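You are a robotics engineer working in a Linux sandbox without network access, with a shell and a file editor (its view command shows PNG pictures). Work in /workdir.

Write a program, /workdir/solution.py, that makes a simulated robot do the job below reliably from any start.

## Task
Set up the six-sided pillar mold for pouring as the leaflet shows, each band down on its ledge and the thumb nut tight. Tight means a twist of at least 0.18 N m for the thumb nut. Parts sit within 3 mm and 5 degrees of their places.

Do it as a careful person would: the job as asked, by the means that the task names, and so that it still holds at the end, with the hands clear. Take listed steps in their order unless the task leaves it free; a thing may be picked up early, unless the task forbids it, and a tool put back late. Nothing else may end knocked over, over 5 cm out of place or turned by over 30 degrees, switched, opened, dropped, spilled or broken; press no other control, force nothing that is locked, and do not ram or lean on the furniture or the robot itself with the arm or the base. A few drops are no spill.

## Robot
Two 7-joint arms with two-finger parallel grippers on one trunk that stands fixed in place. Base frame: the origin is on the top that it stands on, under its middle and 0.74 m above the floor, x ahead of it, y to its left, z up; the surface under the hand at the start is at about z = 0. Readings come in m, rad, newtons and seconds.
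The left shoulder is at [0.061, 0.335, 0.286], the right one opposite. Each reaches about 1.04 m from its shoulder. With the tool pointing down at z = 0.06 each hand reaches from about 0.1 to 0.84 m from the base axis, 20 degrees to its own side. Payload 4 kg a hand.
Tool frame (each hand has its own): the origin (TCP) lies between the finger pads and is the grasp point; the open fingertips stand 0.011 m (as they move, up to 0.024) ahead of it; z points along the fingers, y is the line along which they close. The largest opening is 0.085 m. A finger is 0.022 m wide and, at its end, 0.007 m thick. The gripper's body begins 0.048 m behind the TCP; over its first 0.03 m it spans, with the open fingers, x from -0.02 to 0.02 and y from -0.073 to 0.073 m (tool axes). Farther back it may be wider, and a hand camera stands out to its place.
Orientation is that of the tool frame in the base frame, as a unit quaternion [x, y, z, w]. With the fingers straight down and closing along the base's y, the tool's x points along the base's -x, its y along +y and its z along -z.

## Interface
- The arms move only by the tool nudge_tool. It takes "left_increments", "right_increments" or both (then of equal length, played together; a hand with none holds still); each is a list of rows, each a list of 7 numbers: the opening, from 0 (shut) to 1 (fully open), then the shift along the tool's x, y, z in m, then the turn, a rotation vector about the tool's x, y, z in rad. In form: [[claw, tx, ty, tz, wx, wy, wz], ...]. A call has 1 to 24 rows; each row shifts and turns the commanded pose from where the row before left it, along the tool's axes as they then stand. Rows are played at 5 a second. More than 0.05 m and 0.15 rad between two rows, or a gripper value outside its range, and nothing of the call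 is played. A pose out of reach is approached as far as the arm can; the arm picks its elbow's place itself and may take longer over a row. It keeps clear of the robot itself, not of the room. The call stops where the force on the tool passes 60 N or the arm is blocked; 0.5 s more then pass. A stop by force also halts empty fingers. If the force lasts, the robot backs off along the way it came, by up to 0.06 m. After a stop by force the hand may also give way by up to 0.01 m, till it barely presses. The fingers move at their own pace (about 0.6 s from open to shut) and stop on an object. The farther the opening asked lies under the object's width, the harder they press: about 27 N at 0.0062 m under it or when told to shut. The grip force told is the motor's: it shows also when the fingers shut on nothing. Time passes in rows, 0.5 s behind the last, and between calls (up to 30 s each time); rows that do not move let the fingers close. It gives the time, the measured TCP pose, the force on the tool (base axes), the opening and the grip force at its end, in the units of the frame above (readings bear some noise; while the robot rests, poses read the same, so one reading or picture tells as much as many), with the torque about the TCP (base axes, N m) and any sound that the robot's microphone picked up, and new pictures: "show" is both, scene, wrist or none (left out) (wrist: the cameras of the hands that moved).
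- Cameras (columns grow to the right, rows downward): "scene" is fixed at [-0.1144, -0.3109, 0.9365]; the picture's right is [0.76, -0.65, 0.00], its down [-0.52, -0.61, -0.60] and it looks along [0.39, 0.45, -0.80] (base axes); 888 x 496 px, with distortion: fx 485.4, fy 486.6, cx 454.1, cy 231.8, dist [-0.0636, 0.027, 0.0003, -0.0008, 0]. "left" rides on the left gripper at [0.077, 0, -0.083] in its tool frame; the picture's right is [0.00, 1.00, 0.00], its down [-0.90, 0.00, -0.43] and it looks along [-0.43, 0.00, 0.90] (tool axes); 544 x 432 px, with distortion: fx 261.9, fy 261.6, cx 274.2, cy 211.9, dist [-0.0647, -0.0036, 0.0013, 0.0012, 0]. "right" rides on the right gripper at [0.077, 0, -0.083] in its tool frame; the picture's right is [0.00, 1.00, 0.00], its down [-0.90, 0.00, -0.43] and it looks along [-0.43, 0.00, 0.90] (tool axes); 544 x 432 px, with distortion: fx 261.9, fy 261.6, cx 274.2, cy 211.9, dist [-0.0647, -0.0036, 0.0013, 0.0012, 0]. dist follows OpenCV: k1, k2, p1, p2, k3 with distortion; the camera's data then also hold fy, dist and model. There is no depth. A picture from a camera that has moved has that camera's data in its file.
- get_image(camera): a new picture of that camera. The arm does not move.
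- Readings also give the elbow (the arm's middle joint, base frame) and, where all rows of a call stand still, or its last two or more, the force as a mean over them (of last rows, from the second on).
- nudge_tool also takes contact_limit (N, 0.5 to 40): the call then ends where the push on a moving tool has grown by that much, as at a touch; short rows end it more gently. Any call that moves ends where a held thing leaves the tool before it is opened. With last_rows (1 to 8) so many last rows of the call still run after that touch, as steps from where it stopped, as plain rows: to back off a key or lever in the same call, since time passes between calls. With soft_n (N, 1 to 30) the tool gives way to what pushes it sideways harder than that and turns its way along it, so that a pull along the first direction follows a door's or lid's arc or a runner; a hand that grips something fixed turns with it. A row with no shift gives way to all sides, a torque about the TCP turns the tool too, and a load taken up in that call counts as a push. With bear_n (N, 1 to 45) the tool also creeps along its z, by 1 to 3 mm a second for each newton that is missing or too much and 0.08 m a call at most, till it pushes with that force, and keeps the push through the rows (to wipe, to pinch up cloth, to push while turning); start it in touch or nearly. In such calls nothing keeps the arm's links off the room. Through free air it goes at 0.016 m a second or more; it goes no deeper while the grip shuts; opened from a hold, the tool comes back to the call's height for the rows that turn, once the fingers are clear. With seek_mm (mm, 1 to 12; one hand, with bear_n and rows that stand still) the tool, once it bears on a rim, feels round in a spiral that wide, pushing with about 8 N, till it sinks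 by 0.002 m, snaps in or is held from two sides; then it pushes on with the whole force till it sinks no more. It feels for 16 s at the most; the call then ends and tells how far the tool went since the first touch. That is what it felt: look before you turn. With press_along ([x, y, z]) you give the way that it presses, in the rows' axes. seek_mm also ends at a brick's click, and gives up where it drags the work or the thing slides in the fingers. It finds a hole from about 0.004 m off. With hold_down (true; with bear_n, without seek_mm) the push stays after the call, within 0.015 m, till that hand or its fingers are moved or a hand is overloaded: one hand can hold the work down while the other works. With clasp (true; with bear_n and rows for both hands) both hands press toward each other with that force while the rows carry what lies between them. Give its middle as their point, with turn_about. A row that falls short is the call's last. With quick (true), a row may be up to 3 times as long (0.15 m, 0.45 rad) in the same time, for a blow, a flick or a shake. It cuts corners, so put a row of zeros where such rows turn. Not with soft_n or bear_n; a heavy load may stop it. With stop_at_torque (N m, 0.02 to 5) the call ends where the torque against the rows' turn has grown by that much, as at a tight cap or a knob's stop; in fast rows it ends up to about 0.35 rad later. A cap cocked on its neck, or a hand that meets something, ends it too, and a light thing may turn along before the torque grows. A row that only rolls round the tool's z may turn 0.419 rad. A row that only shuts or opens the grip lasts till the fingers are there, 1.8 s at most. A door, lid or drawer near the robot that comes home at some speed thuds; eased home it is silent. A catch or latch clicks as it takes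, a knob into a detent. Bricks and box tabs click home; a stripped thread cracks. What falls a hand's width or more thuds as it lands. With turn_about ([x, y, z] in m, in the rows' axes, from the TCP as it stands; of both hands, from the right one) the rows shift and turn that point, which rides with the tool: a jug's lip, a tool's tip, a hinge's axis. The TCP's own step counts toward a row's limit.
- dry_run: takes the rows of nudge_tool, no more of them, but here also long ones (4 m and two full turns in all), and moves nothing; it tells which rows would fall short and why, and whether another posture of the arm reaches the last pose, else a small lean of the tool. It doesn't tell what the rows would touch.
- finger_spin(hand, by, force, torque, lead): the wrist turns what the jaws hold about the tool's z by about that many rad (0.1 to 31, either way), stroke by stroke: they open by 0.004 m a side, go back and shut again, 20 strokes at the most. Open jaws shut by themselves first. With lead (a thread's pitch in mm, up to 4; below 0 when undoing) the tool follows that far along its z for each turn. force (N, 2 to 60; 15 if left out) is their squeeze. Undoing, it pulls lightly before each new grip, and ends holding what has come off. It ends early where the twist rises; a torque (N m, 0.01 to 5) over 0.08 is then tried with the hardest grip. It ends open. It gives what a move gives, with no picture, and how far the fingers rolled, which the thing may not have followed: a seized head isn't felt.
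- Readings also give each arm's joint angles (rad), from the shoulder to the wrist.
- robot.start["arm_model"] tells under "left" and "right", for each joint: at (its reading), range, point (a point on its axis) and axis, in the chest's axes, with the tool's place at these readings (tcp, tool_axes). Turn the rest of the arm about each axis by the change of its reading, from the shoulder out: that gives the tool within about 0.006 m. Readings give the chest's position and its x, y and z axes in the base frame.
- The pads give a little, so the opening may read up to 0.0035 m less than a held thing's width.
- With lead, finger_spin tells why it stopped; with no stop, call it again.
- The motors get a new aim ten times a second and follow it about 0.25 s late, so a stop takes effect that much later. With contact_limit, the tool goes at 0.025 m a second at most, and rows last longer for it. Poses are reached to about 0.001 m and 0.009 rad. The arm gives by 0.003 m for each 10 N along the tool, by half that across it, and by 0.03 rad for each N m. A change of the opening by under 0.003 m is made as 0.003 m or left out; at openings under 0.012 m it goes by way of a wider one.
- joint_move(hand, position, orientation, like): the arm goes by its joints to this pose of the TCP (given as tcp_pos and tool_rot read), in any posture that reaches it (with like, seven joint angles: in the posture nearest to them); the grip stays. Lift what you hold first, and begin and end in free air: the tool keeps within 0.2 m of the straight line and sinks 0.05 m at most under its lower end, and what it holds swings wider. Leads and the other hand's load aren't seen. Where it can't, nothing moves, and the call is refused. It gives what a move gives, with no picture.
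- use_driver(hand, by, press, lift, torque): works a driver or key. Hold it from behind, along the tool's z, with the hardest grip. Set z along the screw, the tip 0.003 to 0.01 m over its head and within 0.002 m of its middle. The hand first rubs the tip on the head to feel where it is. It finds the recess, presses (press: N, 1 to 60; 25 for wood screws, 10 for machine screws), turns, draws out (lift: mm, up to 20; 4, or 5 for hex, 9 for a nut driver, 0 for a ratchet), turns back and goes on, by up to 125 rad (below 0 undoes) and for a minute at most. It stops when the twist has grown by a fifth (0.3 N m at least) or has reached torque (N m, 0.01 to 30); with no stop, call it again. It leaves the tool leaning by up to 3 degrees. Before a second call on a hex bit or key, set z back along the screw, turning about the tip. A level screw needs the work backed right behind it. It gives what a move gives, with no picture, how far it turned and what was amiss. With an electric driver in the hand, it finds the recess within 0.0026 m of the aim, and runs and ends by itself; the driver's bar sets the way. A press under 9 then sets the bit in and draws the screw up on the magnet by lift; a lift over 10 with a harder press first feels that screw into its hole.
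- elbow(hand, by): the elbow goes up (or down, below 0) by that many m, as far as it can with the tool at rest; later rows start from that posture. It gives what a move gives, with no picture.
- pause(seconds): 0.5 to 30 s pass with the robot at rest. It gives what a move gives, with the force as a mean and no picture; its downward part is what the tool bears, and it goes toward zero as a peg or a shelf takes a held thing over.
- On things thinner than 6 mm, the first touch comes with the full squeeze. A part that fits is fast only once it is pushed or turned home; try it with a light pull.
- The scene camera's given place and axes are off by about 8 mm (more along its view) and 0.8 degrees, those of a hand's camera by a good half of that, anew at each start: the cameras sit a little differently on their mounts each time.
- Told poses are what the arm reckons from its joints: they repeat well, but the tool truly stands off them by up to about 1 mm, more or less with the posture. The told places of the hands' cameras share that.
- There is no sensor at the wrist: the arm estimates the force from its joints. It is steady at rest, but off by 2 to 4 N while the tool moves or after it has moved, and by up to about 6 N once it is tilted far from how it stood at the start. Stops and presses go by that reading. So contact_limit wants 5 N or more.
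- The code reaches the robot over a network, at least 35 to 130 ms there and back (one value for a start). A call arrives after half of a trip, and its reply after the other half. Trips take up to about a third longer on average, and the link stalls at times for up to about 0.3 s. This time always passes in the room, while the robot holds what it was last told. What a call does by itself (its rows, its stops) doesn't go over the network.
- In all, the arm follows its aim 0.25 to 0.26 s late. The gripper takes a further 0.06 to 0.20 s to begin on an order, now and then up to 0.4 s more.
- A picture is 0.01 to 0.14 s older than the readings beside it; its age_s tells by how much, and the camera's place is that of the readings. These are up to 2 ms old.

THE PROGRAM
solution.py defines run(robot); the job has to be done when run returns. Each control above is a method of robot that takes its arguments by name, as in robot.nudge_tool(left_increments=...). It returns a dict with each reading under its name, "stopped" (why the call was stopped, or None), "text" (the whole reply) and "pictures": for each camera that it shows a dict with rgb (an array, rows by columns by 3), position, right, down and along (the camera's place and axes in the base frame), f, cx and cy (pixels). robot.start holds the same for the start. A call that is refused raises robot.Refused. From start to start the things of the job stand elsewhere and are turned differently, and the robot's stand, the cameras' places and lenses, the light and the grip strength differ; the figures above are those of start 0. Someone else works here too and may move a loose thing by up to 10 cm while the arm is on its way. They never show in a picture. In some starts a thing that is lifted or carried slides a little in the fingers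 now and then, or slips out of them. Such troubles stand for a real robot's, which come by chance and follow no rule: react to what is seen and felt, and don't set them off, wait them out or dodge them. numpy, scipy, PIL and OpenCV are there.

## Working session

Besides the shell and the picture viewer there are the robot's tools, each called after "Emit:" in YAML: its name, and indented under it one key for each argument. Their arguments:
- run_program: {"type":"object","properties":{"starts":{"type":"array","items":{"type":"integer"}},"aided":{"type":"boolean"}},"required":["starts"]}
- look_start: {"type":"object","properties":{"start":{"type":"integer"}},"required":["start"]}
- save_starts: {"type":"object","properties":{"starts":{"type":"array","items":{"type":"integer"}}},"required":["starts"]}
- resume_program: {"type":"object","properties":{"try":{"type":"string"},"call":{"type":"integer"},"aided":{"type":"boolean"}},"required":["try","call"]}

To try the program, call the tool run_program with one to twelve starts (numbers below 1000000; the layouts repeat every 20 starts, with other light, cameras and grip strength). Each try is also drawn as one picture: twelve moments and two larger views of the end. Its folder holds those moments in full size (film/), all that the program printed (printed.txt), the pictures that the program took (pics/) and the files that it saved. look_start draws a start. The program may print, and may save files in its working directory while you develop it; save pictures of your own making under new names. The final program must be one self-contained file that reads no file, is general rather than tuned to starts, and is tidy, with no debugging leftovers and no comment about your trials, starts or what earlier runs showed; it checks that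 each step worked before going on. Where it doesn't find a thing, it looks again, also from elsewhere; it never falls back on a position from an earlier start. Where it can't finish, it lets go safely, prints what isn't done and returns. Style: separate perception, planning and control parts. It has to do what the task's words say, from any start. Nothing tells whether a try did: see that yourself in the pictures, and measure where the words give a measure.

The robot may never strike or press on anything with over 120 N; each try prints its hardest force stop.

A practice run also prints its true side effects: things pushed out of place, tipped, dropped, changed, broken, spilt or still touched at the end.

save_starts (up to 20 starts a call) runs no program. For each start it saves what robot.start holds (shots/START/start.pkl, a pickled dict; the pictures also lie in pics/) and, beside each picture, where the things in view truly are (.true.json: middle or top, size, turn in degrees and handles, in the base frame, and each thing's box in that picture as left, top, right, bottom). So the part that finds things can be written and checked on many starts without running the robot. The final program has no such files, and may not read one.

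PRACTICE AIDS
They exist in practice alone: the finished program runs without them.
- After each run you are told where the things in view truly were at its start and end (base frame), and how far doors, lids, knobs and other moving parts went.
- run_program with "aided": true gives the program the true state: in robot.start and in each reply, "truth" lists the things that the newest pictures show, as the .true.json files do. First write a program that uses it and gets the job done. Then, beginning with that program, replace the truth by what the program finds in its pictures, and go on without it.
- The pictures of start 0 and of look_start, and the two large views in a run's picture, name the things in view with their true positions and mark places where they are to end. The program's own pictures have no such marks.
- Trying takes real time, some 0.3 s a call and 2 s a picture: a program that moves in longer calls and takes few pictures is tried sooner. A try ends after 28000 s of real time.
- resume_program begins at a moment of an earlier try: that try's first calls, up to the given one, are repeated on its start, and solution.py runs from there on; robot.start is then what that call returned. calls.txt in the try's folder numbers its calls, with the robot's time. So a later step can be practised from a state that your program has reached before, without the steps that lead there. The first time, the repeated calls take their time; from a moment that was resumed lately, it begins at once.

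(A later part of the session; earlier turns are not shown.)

```bash
cd /workdir && wc -l src/*.py dev/tail.py && cat mk.sh && cat src/00_head.py src/10_geom.py src/20_models.py
```

```text
   16 src/00_head.py
  213 src/10_geom.py
  150 src/20_models.py
  313 src/30_perception.py
  173 src/35_scene.py
  341 src/40_planning.py
  396 src/50_control.py
   50 dev/tail.py
 1652 total
#!/bin/sh
cd /workdir; cat src/*.py > solution.py; [ "$1" = final ] || cat dev/tail.py >> solution.py; python -m pyflakes solution.py 2>/dev/null; python -c "import ast;ast.parse(open('solution.py').read())"; wc -l solution.py
"""Assembles the six-sided pillar mold as its leaflet shows.

Order: wick pin into the foot, seal over the pin, both halves, wide band, narrow band,
centering cap, thumb nut. Sections: geometry, models, perception, planning, control.
Lengths are in metres, poses are 4x4 matrices in the base frame unless named otherwise.
"""
import itertools
from contextlib import contextmanager
from dataclasses import dataclass, field
from functools import lru_cache

import cv2
import numpy as np
from scipy import ndimage
from scipy.spatial.transform import Rotation

# ======================================================================================
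# Geometry
# ======================================================================================

UP = np.array([0.0, 0.0, 1.0])
SIXTH = np.pi / 3
MM = 0.001
DEG = np.pi / 180
FINGERS_DOWN = np.diag([1.0, -1.0, -1.0, 1.0])


def norm(v):
    return np.linalg.norm(v, axis=-1)


def dot(a, b):
    return np.sum(a * b, axis=-1)


def unit(v):
    return v / np.maximum(norm(v), 1e-12)[..., None]


def wrap(angle, period=2 * np.pi):
    return (angle + period / 2) % period - period / 2


def pose(position=(0, 0, 0), rotvec=(0, 0, 0)):
    T = np.eye(4)
    T[:3, :3] = cv2.Rodrigues(np.asarray(rotvec, float))[0]
    T[:3, 3] = position
    return T


def shift(x=0.0, y=0.0, z=0.0):
    return pose((x, y, z))


def turn(yaw):
    return pose(rotvec=(0, 0, yaw))


def tool_pose(position, yaw, tilt=0.0, roll=0.0):
    """Yaw is the camera's side of the hand; tilt leans the hand to that side."""
    return pose(position) @ turn(yaw) @ pose(rotvec=(roll, 0, 0)) @ pose(rotvec=(0, tilt, 0)) @ FINGERS_DOWN


def tool_angles(T):
    """The (yaw, tilt, roll) of tool_pose."""
    yaw, roll, tilt = Rotation.from_matrix((T @ FINGERS_DOWN)[:3, :3]).as_euler("ZXY")
    return np.array([yaw, tilt, roll])


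def inverse(T):
    inv = np.eye(4)
    inv[:3, :3] = T[:3, :3].T
    inv[:3, 3] = -T[:3, :3].T @ T[:3, 3]
    return inv


def apply(T, points):
    """Moves points by a pose, or by each of a stack of poses."""
    return np.asarray(points) @ np.swapaxes(T[..., :3, :3], -1, -2) + (T[:, None, :3, 3] if T.ndim == 3 else T[:3, 3])


def rotvec_of(R):
    return Rotation.from_matrix(R[:3, :3]).as_rotvec()


def yaw_of(T):
    return np.arctan2(T[1, 0] - T[0, 1], T[0, 0] + T[1, 1])


def lean_of(T):
    return np.arccos(np.clip(T[2, 2], -1, 1))


def gap(A, B):
    """Distance and angle between two poses."""
    return norm(A[:3, 3] - B[:3, 3]), norm(rotvec_of(A[:3, :3].T @ B[:3, :3]))


def blend(A, B, t):
    T = A @ pose(rotvec=t * rotvec_of(A[:3, :3].T @ B[:3, :3]))
    T[:3, 3] = (1 - t) * A[:3, 3] + t * B[:3, 3]
    return T


def line(A, B, step=0.04, turn_step=0.13):
    """Evenly spaced poses from just after A up to B."""
    distance, angle = gap(A, B)
    count = max(1, int(np.ceil(max(distance / step, angle / turn_step))))
    return [blend(A, B, (i + 1) / count) for i in range(count)]


class Solid:
    """A faceted shape: triangles that hide things, and edges that show in pictures.

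    An edge is a row of (start, end, normal of one face, normal of the other). Sharp edges
    show whenever one of their faces does; smooth ones only as outline.
    """

    def __init__(self, triangles=(), edges=(), smooth=()):
        self.triangles = np.reshape(triangles, (-1, 3, 3))
        self.edges = np.reshape(edges, (-1, 4, 3))
        self.smooth = np.asarray(smooth, bool)

    @property
    def middle(self):
        return (self.triangles.min(axis=(0, 1)) + self.triangles.max(axis=(0, 1))) / 2

    def __add__(self, other):
        return Solid(np.concatenate([self.triangles, other.triangles]),
                     np.concatenate([self.edges, other.edges]),
                     np.concatenate([self.smooth, other.smooth]))

    def moved(self, T):
        edges = np.concatenate([apply(T, self.edges[:, :2]), self.edges[:, 2:] @ T[:3, :3].T], 1)
        return Solid(apply(T, self.triangles), edges, self.smooth)

    def sample(self, spacing):
        """Points along the edges, and the edge of each."""
        counts = np.ceil(norm(self.edges[:, 1] - self.edges[:, 0]) / spacing).astype(int)
        index = np.repeat(np.arange(len(counts)), counts)
        along = (np.arange(len(index)) - (np.cumsum(counts) - counts)[index] + 0.5) / counts[index]
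        start, end = self.edges[index, 0], self.edges[index, 1]
        return start + along[:, None] * (end - start), index

    def plain(self):
        """The same shape as a mere occluder."""
        return Solid(self.triangles)


def loft(profile_mm, sides=6, count=None):
    """Sweeps a closed (apothem, height) profile round z, clockwise seen with the axis at left."""
    profile = np.array(profile_mm, float) * MM
    count = count or sides
    angles = 2 * np.pi / sides * np.arange(count + 1)
    stretch = 1 / np.cos(np.pi / sides) if sides <= 8 else 1.0
    ring = [np.stack([r * stretch * np.cos(angles), r * stretch * np.sin(angles), np.full(count + 1, z)], 1)
            for r, z in profile]

    def normal(i, k):
        dr, dz = profile[(i + 1) % len(profile)] - profile[i % len(profile)]
        a = 2 * np.pi / sides * (k + 0.5)
        return unit([-dz * np.cos(a), -dz * np.sin(a), dr])

    triangles, edges, smooth = [], [], []
    for i, (r, z) in enumerate(profile):
        j = (i + 1) % len(profile)
        if r == 0 and profile[j, 0] == 0:
            continue
        for k in range(count):
            if r > 0:
                triangles.append([ring[i][k], ring[j][k], ring[i][k + 1]])
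                edges.append([ring[i][k], ring[i][k + 1], normal(i - 1, k), normal(i, k)])
                smooth.append(False)
            if profile[j, 0] > 0:
                triangles.append([ring[j][k], ring[j][k + 1], ring[i][k + 1]])
        for k in range(count + (count < sides)):
            faces = [normal(i, k - 1), normal(i, k)]
            if count < sides and k in (0, count):
                faces[k > 0] = np.array([0.0, -1.0, 0.0])
            elif z == profile[j, 1]:
                continue
            edges.append([ring[i][k], ring[j][k], *faces])
            smooth.append(sides > 8)
    return Solid(triangles, edges, smooth)


def slab(low, high):
    """A box between two corners."""
    low, high = np.array(low, float), np.array(high, float)
    cube = loft([(0, 500), (500, 500), (500, -500), (0, -500)], 4).moved(turn(np.pi / 4))
    cube.triangles = cube.triangles * (high - low) + (high + low) / 2
    cube.edges[:, :2] = cube.edges[:, :2] * (high - low) + (high + low) / 2
    return cube


@dataclass
class Block:
    """An obstacle: a rectangle grown by a radius, between two heights along its own z."""

    T: np.ndarray
    half_x: float
    half_y: float
    radius: float
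    low: float
    high: float

    def moved(self, T):
        return Block(T @ self.T, self.half_x, self.half_y, self.radius, self.low, self.high)

    def distance(self, points):
        local = (points - self.T[:3, 3]) @ self.T[:3, :3]
        x, y = np.abs(local[..., 0]) - self.half_x, np.abs(local[..., 1]) - self.half_y
        side = np.hypot(np.maximum(x, 0), np.maximum(y, 0)) + np.minimum(np.maximum(x, y), 0) - self.radius
        end = np.maximum(self.low - local[..., 2], local[..., 2] - self.high)
        return np.hypot(np.maximum(side, 0), np.maximum(end, 0)) + np.minimum(np.maximum(side, end), 0)


def post(radius, high, low=0.0, x=0.0, y=0.0):
    return Block(shift(x, y), 0.0, 0.0, radius, low, high)


def rod(start, end, radius):
    """A block round the line between two points."""
    line = np.asarray(end) - start
    length = norm(line)
    aim = unit(np.cross(UP, line)) * np.arccos(line[2] / length)
    return Block(pose(start, aim), 0.0, 0.0, radius, -radius, length + radius)


# ======================================================================================
# Models of the parts and of the robot
# ======================================================================================


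@dataclass(eq=False)
class Kind:
    """A kind of thing. Its frame lies under its axis; a corner of its hexagon points along x."""

    name: str
    solid: Solid
    blocks: list
    tint: tuple                 # colour beside the table's: log of red/green, blue/green, brightness
    clarity: float              # the share of its outline that has to show in a picture
    period: float = SIXTH       # the turn about z that leaves it looking the same
    seat: float = 0.0           # height of its underside in the finished mold,
    entry: float = 0.0          # where it first meets the mold,
    release: float = 0.0        # and where the hand lets go of it
    width: float = 0.0          # between the pads
    squeeze: float = 0.0        # the opening to ask for
    most_tilt: float = 0.0      # of the hand that puts it in
    holds: list = field(default_factory=list)   # (point, direction of closing)


def around(height, count):
    angles = SIXTH / 2 + np.pi / count * np.arange(count)
    return [(np.array([0, 0, height]), np.array([np.cos(a), np.sin(a), 0])) for a in angles]


def band(outer):
    inner = outer - 2.5
    return loft([(inner, 16), (outer, 16), (outer, 0), (inner + 1.5, 0), (inner, 2.5)])


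LEAFLET_SLOPE = pose((0, -0.0965, 0.0), (np.arctan2(0.265, 0.193), 0, 0))

LEAFLET = Kind(
    "leaflet", slab((-0.21, 0, -0.001), (0.21, 0.327, 0.001)).moved(LEAFLET_SLOPE),
    [Block(LEAFLET_SLOPE @ shift(0, 0.164), 0.213, 0.166, 0.0, -0.06, 0.004),
     Block(shift(0, 0.03), 0.21, 0.07, 0.0, 0.0, 0.05),
     Block(shift(0, 0.63), 2.0, 0.5, 0.0, 0.0, 0.14),
     Block(shift(0, 0.75), 2.0, 0.5, 0.0, 0.0, 0.36)],
    tint=(-0.06, 0.15, 0.28), clarity=0.15, period=2 * np.pi)
FOOT = Kind(
    "foot", loft([(0, 14), (24.4, 14), (24.4, 26), (26.3, 30), (31.2, 30), (31.2, 13), (62, 13), (62, 0), (0, 0)]),
    [post(0.072, 0.014), post(0.036, 0.030)],
    tint=(-0.20, 0.23, -0.30), clarity=0.30)
PIN = Kind(
    "wick pin",
    loft([(0, 3), (23.7, 3), (23.7, 0), (0, 0)]) + loft([(0, 128), (1.5, 128), (2.5, 126), (2.5, 3), (0, 3)], 24),
    [post(0.0274, 0.003), post(0.003, 0.128)],
    tint=(-0.07, 0.15, 0.15), clarity=0.30, seat=0.014, entry=0.030, release=0.014,
    width=0.005, most_tilt=25 * DEG, holds=around(0.090, 6))
SEAL = Kind(
    "seal", loft([(0, 24), (20.6, 24), (20.6, 3), (23.7, 3), (23.7, 0), (0, 0)]),
    [post(0.0274, 0.003), post(0.0238, 0.024)],
    tint=(0.62, -0.06, -0.52), clarity=0.38, seat=0.017, entry=0.142, release=0.133,
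    width=0.0412, squeeze=0.036, most_tilt=25 * DEG, holds=around(0.014, 3))
HALF = Kind(
    "mold half",
    loft([(20.9, 110), (22.5, 110), (23.9, 107), (23.9, 76), (25.9, 76), (25.9, 22), (28.5, 22), (28.5, 14),
          (23.9, 14), (23.9, 0), (20.9, 0)], 6, 3),
    [Block(turn(k * SIXTH) @ shift(0, 0.0224 + grow), 0.0138, 0.0015 + grow, 0.0, 0.0, top)
     for k in (-1, 0, 1) for grow, top in ((0.0, 0.110), (0.0023, 0.022))],
    tint=(0.0, -0.03, -0.30), clarity=0.17, period=2 * np.pi, seat=0.020, entry=0.041, release=0.020,
    width=0.003, most_tilt=4 * DEG, holds=[(np.array([0, 0.0224, 0.101]), np.array([0.0, 1.0, 0.0]))])
WIDE_BAND = Kind(
    "wide band", band(29.5), [post(0.034, 0.016)],
    tint=(-0.36, 0.55, -0.62), clarity=0.45, seat=0.042, entry=0.130, release=0.080,
    width=0.059, most_tilt=25 * DEG, holds=around(0.0095, 3))
NARROW_BAND = Kind(
    "narrow band", band(27.6), [post(0.032, 0.016)],
    tint=(0.46, -0.62, -0.51), clarity=0.45, seat=0.096, entry=0.130, release=0.096,
    width=0.0552, most_tilt=25 * DEG, holds=around(0.0095, 3))
CAP = Kind(
    "centering cap",
    loft([(18.8, 15), (28, 15), (28, 0), (24.5, 0), (24.5, 11), (18.8, 11)])
    + loft([(2.8, 15), (8.5, 15), (8.5, 1), (2.8, 1)], 24),
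    [post(0.0324, 0.015)],
    tint=(-0.05, 0.14, -0.74), clarity=0.30, seat=0.1195, entry=0.142, release=0.1195,
    width=0.056, most_tilt=25 * DEG, holds=around(0.009, 3))
NUT = Kind(
    "thumb nut", loft([(0, 20), (13, 20), (14, 19), (14, 8.5), (8.2, 8.5), (8.2, 0), (0, 0)], 24),
    [post(0.014, 0.020)],
    tint=(0.12, -0.52, -0.05), clarity=0.40, period=0.0, seat=0.135, entry=0.142, release=0.140,
    width=0.028, most_tilt=4 * DEG, holds=around(0.0135, 6))

ORDER = [PIN, SEAL, HALF, HALF, WIDE_BAND, NARROW_BAND, CAP, NUT]


@dataclass(eq=False)
class Thing:
    kind: Kind
    T: np.ndarray
    held: bool = False      # if so, T is in the frame of the tool that holds it
    origin: object = None   # and this is the same part where it lay before

    @property
    def middle(self):
        return apply(self.T, self.kind.solid.middle)

    @property
    def blocks(self):
        return [block.moved(self.T) for block in self.kind.blocks]


OPEN = 0.085
PAD_HALF_WIDTH = 0.011
PAD_DEPTH = 0.008       # a hold's point lies this far behind the fingertips
CAMERA_MOUNT = pose((0.077, 0, -0.083), (0, -np.arctan2(0.43, 0.9028), 0)) @ turn(np.pi / 2)
MAST = [post(0.050, 0.10), Block(shift(-0.03), 0.102, 0.027, 0.0, 0.085, 0.13),
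        Block(shift(-0.08), 0.08, 0.0, 0.022, 0.1, 1.0)]


def fingertip(opening):
    """How far the fingertips stand ahead of the TCP; they swing forward as they close."""
    return np.sqrt(0.0571 ** 2 - (opening / 2 - 0.0049) ** 2) - 0.032


def hand_solid(opening):
    """What of the hand may hide things from its own camera, in the tool frame."""
    y, tip = opening / 2, fingertip(opening)
    link = np.arctan2(y + 0.0077 - 0.0132, tip - 0.0445 + 0.0775)
    finger = (slab((-0.012, y - 0.0005, tip - 0.040), (0.012, y + 0.009, tip + 0.001))
              + slab((-0.014, y + 0.004, tip - 0.040), (0.014, y + 0.016, tip - 0.010))
              + slab((-0.015, y + 0.004, tip - 0.060), (0.015, y + 0.034, tip - 0.036))
              + slab((-0.021, -0.009, 0), (0.021, 0.009, 0.066)).moved(pose((0, 0.0132, -0.0775), (-link, 0, 0)))
              + slab((-0.015, y + 0.02, -0.10), (0.015, 0.074, tip - 0.058)))
    return (finger + finger.moved(turn(np.pi)) + slab((-0.023, -0.04, -0.10), (0.023, 0.04, -0.048))).plain()


@lru_cache(64)
def hand_balls(opening):
    """Balls (x, y, z, radius) that fill the pads, and those that fill the rest of the hand."""
    y, tip = opening / 2, fingertip(opening)
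    pad = [(x, y + 0.004, tip - back, 0.004) for x in (-0.0075, 0, 0.0075) for back in (0.0035, 0.010, 0.018)]
    links = [(x, y + 0.007, tip - back, 0.007) for x in (-0.006, 0.006) for back in (0.020, 0.032)]
    elbow = np.array([y + 0.023, tip - 0.050])
    for t in (0, 0.33, 0.67, 1):
        links.append((0, *((1 - t) * elbow + t * np.array([0.058, -0.080])), 0.013))
        knuckle = (1 - t) * np.array([y + 0.0077, tip - 0.0445]) + t * np.array([0.0132, -0.0775])
        links += [(x, *knuckle, 0.007) for x in (-0.013, 0.013)]
    body = [(x, y, -0.057, 0.009) for x in (-0.011, 0, 0.011) for y in (-0.012, 0, 0.012)]
    body += [(0, 0, -0.092, 0.037), (0, 0, -0.12, 0.042), (0.082, 0, -0.095, 0.030), (0.052, 0, -0.11, 0.022)]
    body += [(-0.058, y, -0.17, 0.024) for y in (-0.026, 0, 0.026)]
    body += [(0, 0, -back, 0.049) for back in (0.16, 0.2, 0.24, 0.28)]
    mirror = np.array([1, -1, 1, 1])
    return np.concatenate([pad, pad * mirror]), np.concatenate([links, links * mirror, body])
```

```bash
cd /workdir && cat src/30_perception.py src/35_scene.py
```

```text
# ======================================================================================
# Perception
# ======================================================================================

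OPPONENT = np.array([[1, 1, 1], [1, -1, 0], [1, 1, -2]], np.float32).T
SAMPLE_PX = 3.0


def gradients(channels):
    soft = cv2.GaussianBlur(channels, (0, 0), 0.7)
    return cv2.Sobel(soft, -1, 1, 0) / 8, cv2.Sobel(soft, -1, 0, 1) / 8


def edge_field(channels):
    """For each pixel, the doubled angle of its edge as a vector that saturates at length 1."""
    gx, gy = gradients(channels)
    total = np.ones((1, 3), np.float32)
    xx, xy, yy = (cv2.transform(product, total) for product in (gx * gx, gx * gy, gy * gy))
    return cv2.merge([xx - yy, 2 * xy]) / (xx + yy + 30)[..., None]


def doubled(tangent):
    """The vector that edge_field holds on a clear edge along this direction."""
    x, y = np.moveaxis(unit(tangent), -1, 0)
    return np.stack([y * y - x * x, -2 * x * y], -1)


def read(image, pixels, interpolation=cv2.INTER_LINEAR):
    return cv2.remap(image, pixels.astype(np.float32), None, interpolation)


def hidden(points, triangles):
    """Which points lie behind a triangle, seen from the origin."""
    a, b, c = np.moveaxis(triangles, 1, 0)
    normal = np.cross(b - a, c - a)
    facing = dot(normal, a) < 0
    a, b, c, normal = a[facing], b[facing], c[facing], normal[facing]
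    within = np.all([points @ np.cross(p, q).T <= 0 for p, q in ((a, b), (b, c), (c, a))], axis=0)
    depth = dot(normal, a) / np.minimum(points @ normal.T, -1e-18)
    return np.any(within & (depth < 1 - 0.4 * MM / norm(points)[:, None]), axis=1)


def showing(solid, points, index, hiders=()):
    """Which edge points of a solid show from the origin."""
    facing = dot(solid.edges[index, 2:], points[:, None]) < 0
    shows = np.where(solid.smooth[index], facing[:, 0] != facing[:, 1], facing.any(axis=1))
    shows[shows] = ~hidden(points[shows], np.concatenate([solid.triangles, *hiders]))
    return shows


@dataclass(eq=False)
class Mount:
    """Where a camera truly sits on its hand."""

    T: np.ndarray = field(default_factory=CAMERA_MOUNT.copy)


class Picture:
    """A picture of a hand's camera. T is the tool's pose when it was taken."""

    def __init__(self, data, tool, mount, opening):
        self.T = self.told = tool
        self.mount, self.hand = mount, hand_solid(opening)
        self.focal = np.array([data["f"], data.get("fy", data["f"])])
        self.centre = np.array([data["cx"], data["cy"]])
        self.distortion = data.get("dist", np.zeros(5))
        self.rgb = data["rgb"].astype(np.float32)
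        self.size = np.array(self.rgb.shape[1::-1])
        channels = self.rgb @ OPPONENT
        grain = np.median(np.hypot(*gradients(channels))[:self.size[1] // 2], axis=(0, 1))
        self.channels = channels / np.maximum(grain, 0.2)
        self.edges = edge_field(self.channels)

    def to_camera(self, held=False):
        """From the base frame, or for a held thing from the tool frame, to the camera's."""
        return inverse(self.mount.T if held else self.T @ self.mount.T)

    def project(self, points):
        k1, k2, p1, p2 = self.distortion[:4]
        depth = np.maximum(points[..., 2], 1e-4)
        x, y = np.clip(points[..., 0] / depth, -4, 4), np.clip(points[..., 1] / depth, -4, 4)
        r2 = np.minimum(x * x + y * y, 3.0)
        radial = 1 + k1 * r2 + k2 * r2 * r2
        return np.stack([x * radial + 2 * p1 * x * y + p2 * (r2 + 2 * x * x),
                         y * radial + p1 * (r2 + 2 * y * y) + 2 * p2 * x * y], -1) * self.focal + self.centre

    def frames(self, pixels):
        return np.all((pixels > 4) & (pixels < self.size - 5), axis=-1)

    def triangles(self, things, with_hand=True):
        """The triangles of things, in the camera's frame."""
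        shapes = [apply(self.to_camera(thing.held) @ thing.T, thing.kind.solid.triangles) for thing in things]
        return shapes + [apply(self.to_camera(True), self.hand.triangles)] * with_hand

    def mask(self, shapes):
        mask = np.zeros(self.rgb.shape[:2], np.uint8)
        triangles = np.concatenate(shapes)
        for corners in self.project(triangles[triangles[..., 2].max(axis=1) > 0.02]):
            cv2.fillConvexPoly(mask, np.round(corners * 16).astype(np.int32), 1, shift=4)
        return mask

    def paleness(self):
        """For each pixel, 1 where it is clearly less yellow than the table and -1 where it is not."""
        light, _, yellow = cv2.split(cv2.blur(self.rgb, (3, 3)) @ OPPONENT)
        yellow /= light + 12
        return np.clip((np.percentile(yellow[:self.size[1] // 2], 70) - yellow - 0.07) / 0.03, -1, 1).astype(np.float32)

    def tint(self, thing):
        """A thing's colour beside that of what lies round it, or None if it hardly shows."""
        clear, inside = self.mask(self.triangles([])) == 0, self.mask(self.triangles([thing], False))
        beside = cv2.dilate(inside, np.ones((31, 31), np.uint8)) > cv2.dilate(inside, np.ones((7, 7), np.uint8))
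        pixels = [self.rgb[(region > 0) & clear] for region in (inside, beside)]
        if min(map(len, pixels)) < 60:
            return None
        red, green, blue = np.subtract(*[np.log(np.median(p, axis=0) + 4) for p in pixels])
        return np.array([red - green, blue - green, green])


class Sighting:
    """The edges of one thing that one picture should show."""

    def __init__(self, picture, thing, others=()):
        self.picture, self.thing = picture, thing
        solid, C = thing.kind.solid, self.frame()
        spacing = SAMPLE_PX * max(norm(apply(C, solid.middle)), 0.08) / picture.focal[0]
        points, index = solid.sample(spacing)
        framed = picture.frames(picture.project(apply(C, points)))
        points, index = points[framed], index[framed]
        hiders = picture.triangles([other for other in others if other is not thing])
        shows = showing(solid.moved(C), apply(C, points), index, hiders)
        lines = solid.edges[index[shows], 1] - solid.edges[index[shows], 0]
        self.points, self.steps = points[shows], lines / np.ceil(norm(lines) / spacing)[:, None]
        self.weights = np.minimum(norm(self.pixels(C)[1]) / SAMPLE_PX, 1)

    def frame(self):
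        return self.picture.to_camera(self.thing.held) @ self.thing.T

    def pixels(self, frames):
        """Where the points fall in the picture, and which way their edges run."""
        at = self.picture.project(apply(frames, self.points))
        return at, self.picture.project(apply(frames, self.points + self.steps)) - at

    def support(self, poses):
        """For each pose of the thing, how much of its outline falls on edges of the picture."""
        at, tangent = self.pixels(self.picture.to_camera(self.thing.held) @ poses)
        return dot(read(self.picture.edges, at), doubled(tangent)) @ self.weights

    def match(self, radius):
        """Normals, distances along them to the nearest clear edges, and the trust in each."""
        at, tangent = self.pixels(self.frame())
        along = unit(tangent)
        normal = along[:, ::-1] * (-1, 1)
        reach = np.arange(-radius - 1, radius + 1.01, 0.5)
        rays = at[:, None] + reach[:, None] * normal[:, None]
        profile = np.mean([read(self.picture.channels, rays + aside * along[:, None], cv2.INTER_CUBIC)
                           for aside in (-1.5, -0.5, 0.5, 1.5)], axis=0)
        slope = norm(profile[:, 2:] - profile[:, :-2])
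        before, here, after = slope[:, :-2], slope[:, 1:-1], slope[:, 2:]
        merit = (here > before) * (here >= after) * np.sqrt(here) * np.exp(-1.4 * (reach[2:-2] / radius) ** 2)
        best = np.arange(len(at)), merit.argmax(axis=1)
        before, here, after = before[best], here[best], after[best]
        miss = reach[2:-2][best[1]] + 0.25 * (before - after) / np.minimum(before - 2 * here + after, -1e-6)
        trust = (merit[best] > 0) * here ** 2 / (here ** 2 + 100) * self.weights
        return normal, np.where(trust > 0, miss, 0), trust


def sight(pictures, thing, others=()):
    return [s for s in (Sighting(picture, thing, others) for picture in pictures) if s.weights.sum() > 8]


def agreement(sightings, poses=None):
    """How well the pictures bear a thing out at its pose, or at each of these, from 0 to 1."""
    if poses is None:
        return agreement(sightings, sightings[0].thing.T[None])[0] if sightings else 0.0
    return sum(s.support(poses) for s in sightings) / (20 + sum(s.weights.sum() for s in sightings))


class Freedom:
    """Lets a fit shift and turn its owner's pose about a pivot, by about the spread (mm, degrees)."""

    def __init__(self, owner, spread, pivot=None, prior=None):
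        self.owner = owner
        self.spread = np.maximum(spread, 1e-3) * np.repeat([MM, DEG], 3)
        self.prior = owner.T if prior is None else prior
        self.pivot = shift(*self.prior[:3, 3]) if pivot is None else pivot

    def offset(self):
        D = inverse(self.pivot) @ self.owner.T @ inverse(self.prior) @ self.pivot
        return np.concatenate([D[:3, 3], rotvec_of(D)])

    def posed(self, offsets):
        D = np.tile(np.eye(4), (len(offsets), 1, 1))
        D[:, :3, :3], D[:, :3, 3] = Rotation.from_rotvec(offsets[:, 3:]).as_matrix(), offsets[:, :3]
        return self.pivot @ D @ (inverse(self.pivot) @ self.prior)

    def sweep(self, sightings, steps, counts):
        """Moves the owner to the best pose on a grid of offsets."""
        if sightings:
            axes = [step * np.arange(-count, count + 1) for step, count in zip(steps, counts)]
            grid = np.array(list(itertools.product(*axes))) * np.repeat([MM, DEG], 3)
            poses = self.posed(self.offset() + grid)
            scores = np.concatenate([agreement(sightings, poses[i:i + 1000]) for i in range(0, len(poses), 1000)])
            self.owner.T = poses[np.argmax(scores)]


def wobble(picture):
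    """The freedom of a picture's pose, which the arm knows only so well."""
    return Freedom(picture, (0.5, 0.5, 0.4, 0.08, 0.08, 0.08), picture.told, picture.told)


def refine(sightings, freedoms, radii=(2.5, 2, 1.5, 1.5)):
    """Moves the free poses until the outlines lie on the pictures' edges (Gauss-Newton)."""
    slots = {id(freedom.owner): i for i, freedom in enumerate(freedoms)}
    stiffness = 1 / np.concatenate([freedom.spread for freedom in freedoms]) ** 2
    for radius in radii:
        offsets = np.concatenate([freedom.offset() for freedom in freedoms])
        H, pull = np.diag(stiffness), -stiffness * offsets
        for s in sightings:
            picture, held = s.picture, s.thing.held
            normal, miss, trust = s.match(radius)
            trust = trust / (1 + (miss / (0.35 * radius)) ** 2) ** 2 / 0.6 ** 2
            X = apply(s.frame(), s.points)
            slope = np.stack([dot(picture.project(X + 1e-5 * axis) - picture.project(X), normal) / 1e-5
                              for axis in np.eye(3)], 1)
            links = [(s.thing, held, 1), (picture.mount, True, -1)] + [(picture, False, -1)] * (not held)
            J, columns = [], []
            for owner, on_tool, sign in links:
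                if id(owner) in slots:
                    i = slots[id(owner)]
                    F = picture.to_camera(on_tool) @ freedoms[i].pivot @ shift(*offsets[6 * i:6 * i + 3])
                    local = sign * slope @ F[:3, :3]
                    J += [local, np.cross(apply(inverse(F), X), local)]
                    columns += range(6 * i, 6 * i + 6)
            J = np.concatenate(J, 1)
            H[np.ix_(columns, columns)] += J.T @ (J * trust[:, None])
            pull[columns] += J.T @ (trust * miss)
        offsets += np.linalg.solve(H, pull)
        for freedom, offset in zip(freedoms, offsets.reshape(-1, 1, 6)):
            freedom.owner.T = freedom.posed(offset)[0]


class TopView:
    """Several pictures laid over each other on level planes: their edges and their paleness.

    A level edge of a thing falls on one line in all pictures only on the plane of its height.
    """

    def __init__(self, pictures, area, cell, hiders=()):
        self.pictures, self.cell = pictures, cell
        self.grid = np.stack(np.meshgrid(*[np.arange(low, high, cell) for low, high in zip(*area)]), -1)
        self.layers, self.images = {}, []
        for picture in pictures:
            clear = cv2.erode(1 - picture.mask(picture.triangles(hiders)), np.ones((7, 7), np.uint8), borderValue=0)
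            pixel = (picture.T @ picture.mount.T)[2, 3] / picture.focal[0]
            blur = 0.3 * cell / pixel
            self.images.append((cv2.GaussianBlur(picture.channels, (0, 0), blur),
                                cv2.GaussianBlur(picture.paleness(), (0, 0), blur), clear.astype(np.float32)))

    def layer(self, level):
        if level not in self.layers:
            points = np.pad(self.grid, ((0, 0), (0, 0), (0, 1)), constant_values=2 * self.cell * level)
            total, count = 0.0, 0.5
            for picture, images in zip(self.pictures, self.images):
                pixels = picture.project(apply(picture.to_camera(), points).astype(np.float32))
                channels, paleness, clear = (read(image, pixels) for image in images)
                seen = (clear[..., None] > 0.99).astype(np.float32)
                total, count = total + seen * cv2.merge([edge_field(channels), paleness]), count + seen
            self.layers[level] = cv2.split(total / count)
        return self.layers[level]

    def peaks(self, points, wanted, period, count):
        """The best places for a pattern: points, and for each yaw what the layers should hold at them."""
        levels = np.round(points[:, 2] / (2 * self.cell)).astype(int)
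        radius = int(norm(points[:, :2]).max() / self.cell) + 2
        best, best_yaw = np.full(self.grid.shape[:2], -np.inf), np.zeros(self.grid.shape[:2])
        for yaw in np.linspace(0, period, int(period * radius / 2) + 1, endpoint=False):
            cells = np.round(apply(turn(yaw), points)[:, :2] / self.cell).astype(int) + radius
            score = 0.0
            for level, (channel, values) in itertools.product(set(levels), wanted(yaw).items()):
                kernel = np.zeros((2 * radius + 1,) * 2, np.float32)
                np.add.at(kernel, tuple(cells[levels == level].T[::-1]), values[levels == level])
                score += cv2.filter2D(self.layer(level)[channel], -1, kernel, borderType=cv2.BORDER_CONSTANT)
            best_yaw[score > best] = yaw
            best = np.maximum(best, score)
        peaks = np.argwhere((best == ndimage.maximum_filter(best, 7)) & (best > 0))
        peaks = peaks[np.argsort(-best[tuple(peaks.T)])[:count]]
        return [shift(*self.grid[row, column]) @ turn(best_yaw[row, column]) for row, column in peaks]

    def places_of(self, kind, rest, count):
        """The likeliest poses of a kind that stands or lies on the table as rest says."""
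        solid = kind.solid.moved(rest)
        points, index = solid.sample(self.cell)
        lines = unit(solid.edges[index, 1] - solid.edges[index, 0])
        eyes = [turn(a) @ shift(0.18, 0, -0.42) for a in np.arange(8) * np.pi / 4]
        weights = np.mean([showing(solid.moved(E), apply(E, points), index) for E in eyes], axis=0)
        level = (weights > 0) & (np.abs(lines[:, 2]) < 0.3)

        def wanted(yaw):
            return dict(enumerate(doubled(apply(turn(yaw), lines[level])[:, :2]).T * weights[level]))

        period = kind.period if abs(rest[2, 2]) > 0.99 else 2 * np.pi
        return [T @ rest for T in self.peaks(points[level], wanted, period, count)]

    def places_of_leaflet(self, count):
        """The likeliest poses of a pale slope with bare table before it and beside it."""
        face = np.array(list(itertools.product(np.linspace(-0.2, 0.2, 21), np.linspace(0.01, 0.2, 8), [0])))
        beside = np.array(list(itertools.product((-0.24, -0.22, 0.22, 0.24), np.linspace(0, 0.1, 8), [0])))
        before = np.array(list(itertools.product(np.linspace(-0.2, 0.2, 21), (-0.11, -0.13), [0])))
        points = np.concatenate([apply(LEAFLET_SLOPE, face), apply(LEAFLET_SLOPE, beside), before])
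        signs = np.where(np.arange(len(points)) < len(face), 1.0, -2.0)
        return self.peaks(points, lambda yaw: {2: signs}, 2 * np.pi, count)


def nearby(point, radius):
    return point[:2] - radius, point[:2] + radius


class Scene:
    """What is known of the table: the leaflet, the foot, the parts built into it and the loose ones."""

    TABLE = ((-0.08, -0.62), (0.96, 0.62))

    def __init__(self):
        self.mounts = {"left": Mount(), "right": Mount()}
        self.leaflet = self.foot = None
        self.built = []     # their poses are in the foot's frame
        self.loose = []

    @property
    def mold(self):
        return [self.foot] + [Thing(part.kind, self.foot.T @ part.T) for part in self.built] if self.foot else []

    @property
    def screens(self):
        return [self.leaflet] if self.leaflet else []

    @property
    def things(self):
        return self.screens + self.mold + self.loose

    @property
    def pin_tip(self):
        """In the foot's frame."""
        return apply(self.built[0].T, (0, 0, 0.128))

    @contextmanager
    def supposing(self, gone, thing):
        """For a while, one loose part is replaced by another."""
        loose, self.loose = self.loose, [other for other in self.loose if other is not gone] + [thing]
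        yield thing
        self.loose = loose

    def others(self, thing):
        """Whatever is near enough to hide some of a thing."""
        return [other for other in self.things if other is not thing
                and (other is self.leaflet or norm(other.middle - thing.middle) < 0.17)]

    def weigh(self, pictures, thing, span=4.0, load=None, without=None):
        """Fits a thing on the table to the pictures, and tells how well it shows: enough from 1 on."""
        others = [other for other in self.others(thing) + [load] if other not in (None, without)]
        size = norm(np.ptp(thing.kind.solid.triangles, axis=(0, 1))[:2])
        freedom = Freedom(thing, (span, span, 0, 0, 0, 10), shift(*thing.middle))
        step = max(1.0, span / 6)
        counts = (round(span / step),) * 2 + (0, 0, 0, 4)
        freedom.sweep(sight(pictures, thing, others), (step, step, 0, 0, 0, step * 2 * MM / size / DEG), counts)
        sightings = sight(pictures, thing, others)
        refine(sightings, [freedom])
        tints = [tint for tint in (s.picture.tint(thing) for s in sightings) if tint is not None]
        if not tints:
            return 0.0
        leeway = 0.08 + 0.45 * norm(thing.kind.tint[:2])
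        off = (np.median(tints, axis=0) - thing.kind.tint) / (leeway, leeway, 0.7)
        return agreement(sightings) / thing.kind.clarity / (1 + (norm(off) / 1.3) ** 4)

    def overlaps(self, thing):
        points = apply(thing.T, thing.kind.solid.sample(0.01)[0])
        return any(norm((other.middle - thing.middle)[:2]) < 0.026
                   or any(np.mean(block.distance(points) < -3 * MM) > 0.1 for block in other.blocks)
                   for other in self.others(thing))

    def best_of(self, pictures, kind, places, span=4.0):
        """The thing at the place where the pictures show it best, or None."""
        things = [thing for thing in (Thing(kind, T) for T in places) if not self.overlaps(thing)]
        merits = [self.weigh(pictures, thing, span) * (not self.overlaps(thing)) for thing in things]
        return things[np.argmax(merits)] if things and max(merits) >= 1 else None

    def find_leaflet(self, pictures):
        places = TopView(pictures, self.TABLE, 0.008).places_of_leaflet(3)
        self.leaflet = self.best_of(pictures, LEAFLET, places, 24)

    def find_foot(self, pictures):
        """Finds the foot anew; what is built into it keeps about the turn that it had."""
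        before, self.foot = self.foot, None
        for T in TopView(pictures, self.TABLE, 0.005, self.screens).places_of(FOOT, np.eye(4), 3):
            clearest = sorted(pictures, key=lambda picture: -Sighting(picture, Thing(FOOT, T)).weights.sum())
            for picture in clearest[:4]:
                self.foot = self.foot or self.best_of([picture], FOOT, [T], 12)
        if self.foot and before:
            self.foot.T = self.foot.T @ turn(SIXTH * round((yaw_of(before.T) - yaw_of(self.foot.T)) / SIXTH))

    def calibrate(self, pictures):
        """Finds how the cameras sit on the hands, from how the foot and the parts show in many pictures."""
        usable = []
        for picture in pictures:
            seen = Thing(FOOT, self.foot.T)
            sightings = sight([picture], seen, self.screens)
            Freedom(seen, np.ones(6)).sweep(sightings, (1.5, 1.5, 0, 0, 0, 2), (13, 13, 0, 0, 0, 1))
            if agreement(sightings) > FOOT.clarity:
                picture.T = shift(*self.foot.T[:3, 3] - seen.T[:3, 3]) @ picture.T
                usable.append(picture)
        self.adjust(usable, [self.foot], (3, 3, 2.5, 2))
        self.adjust(usable, [self.foot])

    def adjust(self, pictures, things, radii=(2, 1.5, 1.5)):
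        """Fits things, the cameras' mounts and the pictures' poses all together."""
        freedoms = [Freedom(thing, (20, 20, 0, 0, 0, 10)) for thing in things] + [wobble(p) for p in pictures]
        freedoms += [Freedom(mount, (4, 4, 6, 0.5, 0.5, 0.5), CAMERA_MOUNT, CAMERA_MOUNT)
                     for mount in self.mounts.values()]
        refine([s for thing in things for s in sight(pictures, thing, self.others(thing))], freedoms, radii)

    def find_parts(self, pictures, kinds, area=TABLE):
        """Adds a loose part of each kind, the clearest kinds first. Returns the kinds that don't show."""
        view = TopView(pictures, area, 0.002, self.screens)
        missing = []
        for kind in sorted(kinds, key=lambda kind: -kind.clarity):
            thing = self.best_of(pictures, kind, view.places_of(kind, np.eye(4), 16 if kind is HALF else 6))
            if thing:
                self.loose.append(thing)
            else:
                missing.append(kind)
        return missing

    def track(self, pictures, thing, load=None):
        """Updates the pose of a thing that still shows at its place."""
        before = thing.T
        if self.weigh(pictures, thing, 6, load) < 1:
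            thing.T = before
        return thing.T is not before

    def look_for(self, pictures, thing):
        """Updates the pose of a loose part that shows at its place or near it."""
        self.loose.remove(thing)
        view = TopView(pictures, nearby(thing.middle, 0.16), 0.002, self.screens)
        rest = turn(-yaw_of(thing.T)) @ shift(*-thing.T[:2, 3]) @ thing.T
        found = self.best_of(pictures, thing.kind, [thing.T] + view.places_of(thing.kind, rest, 5))
        self.loose.append(thing)
        if found:
            thing.T = found.T
        return bool(found)

    def check_round(self, picture, thing):
        """Follows the loose parts near a thing that are no longer where they were."""
        for other in [other for other in self.loose if other is not thing and norm(other.middle - thing.middle) < 0.25]:
            if self.weigh([picture], Thing(other.kind, other.T), 3, without=other) < 1:
                self.look_for([picture], other)

    def track_load(self, picture, load):
        """Updates how a part sits between the fingers, if it still shows there."""
        before = load.T
        freedom = Freedom(load, (2.0, 0.5, 1.0, 0.7, 4.0, 1.5), shift(z=fingertip(load.kind.width) - PAD_DEPTH))
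        refine(sight([picture], load), [freedom])
        steady, merit = load.T, agreement(sight([picture], load))
        for steps, counts in (((1, 0, 1.5, 0, 1.5, 0), (6, 0, 8, 0, 12, 0)), ((0.3, 0.3, 0.5, 0, 0.4, 0), (2,) * 6)):
            freedom.sweep(sight([picture], load), steps, np.multiply(counts, np.array(steps) > 0))
        refine(sight([picture], load), [Freedom(load, freedom.spread / np.repeat([MM, DEG], 3), freedom.pivot)])
        if agreement(sight([picture], load)) < merit + 0.04:
            load.T = steady
        if agreement(sight([picture], load)) < 0.8 * load.kind.clarity:
            load.T = before
        return load.T is not before

    def find_on_mold(self, pictures, kind, seat):
        """A part on the mold's axis, at its seat or above it, as the pictures show it best; or None."""
        self.track(pictures, self.foot)
        others, best, best_merit = self.others(self.foot) + [self.foot], None, 0.7 * kind.clarity
        for rise in np.arange(0, kind.entry - kind.seat + 0.005, 0.008):
            part = Thing(kind, self.foot.T @ shift(z=rise) @ seat)
            freedom = Freedom(part, (1, 1, 5, 2, 2, 4), shift(*part.T[:3, 3]))
            freedom.sweep(sight(pictures, part, others), (0, 0, 1, 0, 0, 3), (0, 0, 4, 0, 0, 2))
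            refine(sight(pictures, part, others), [freedom])
            merit = agreement(sight(pictures, part, others))
            if merit > best_merit:
                best, best_merit = part, merit
        return best
```

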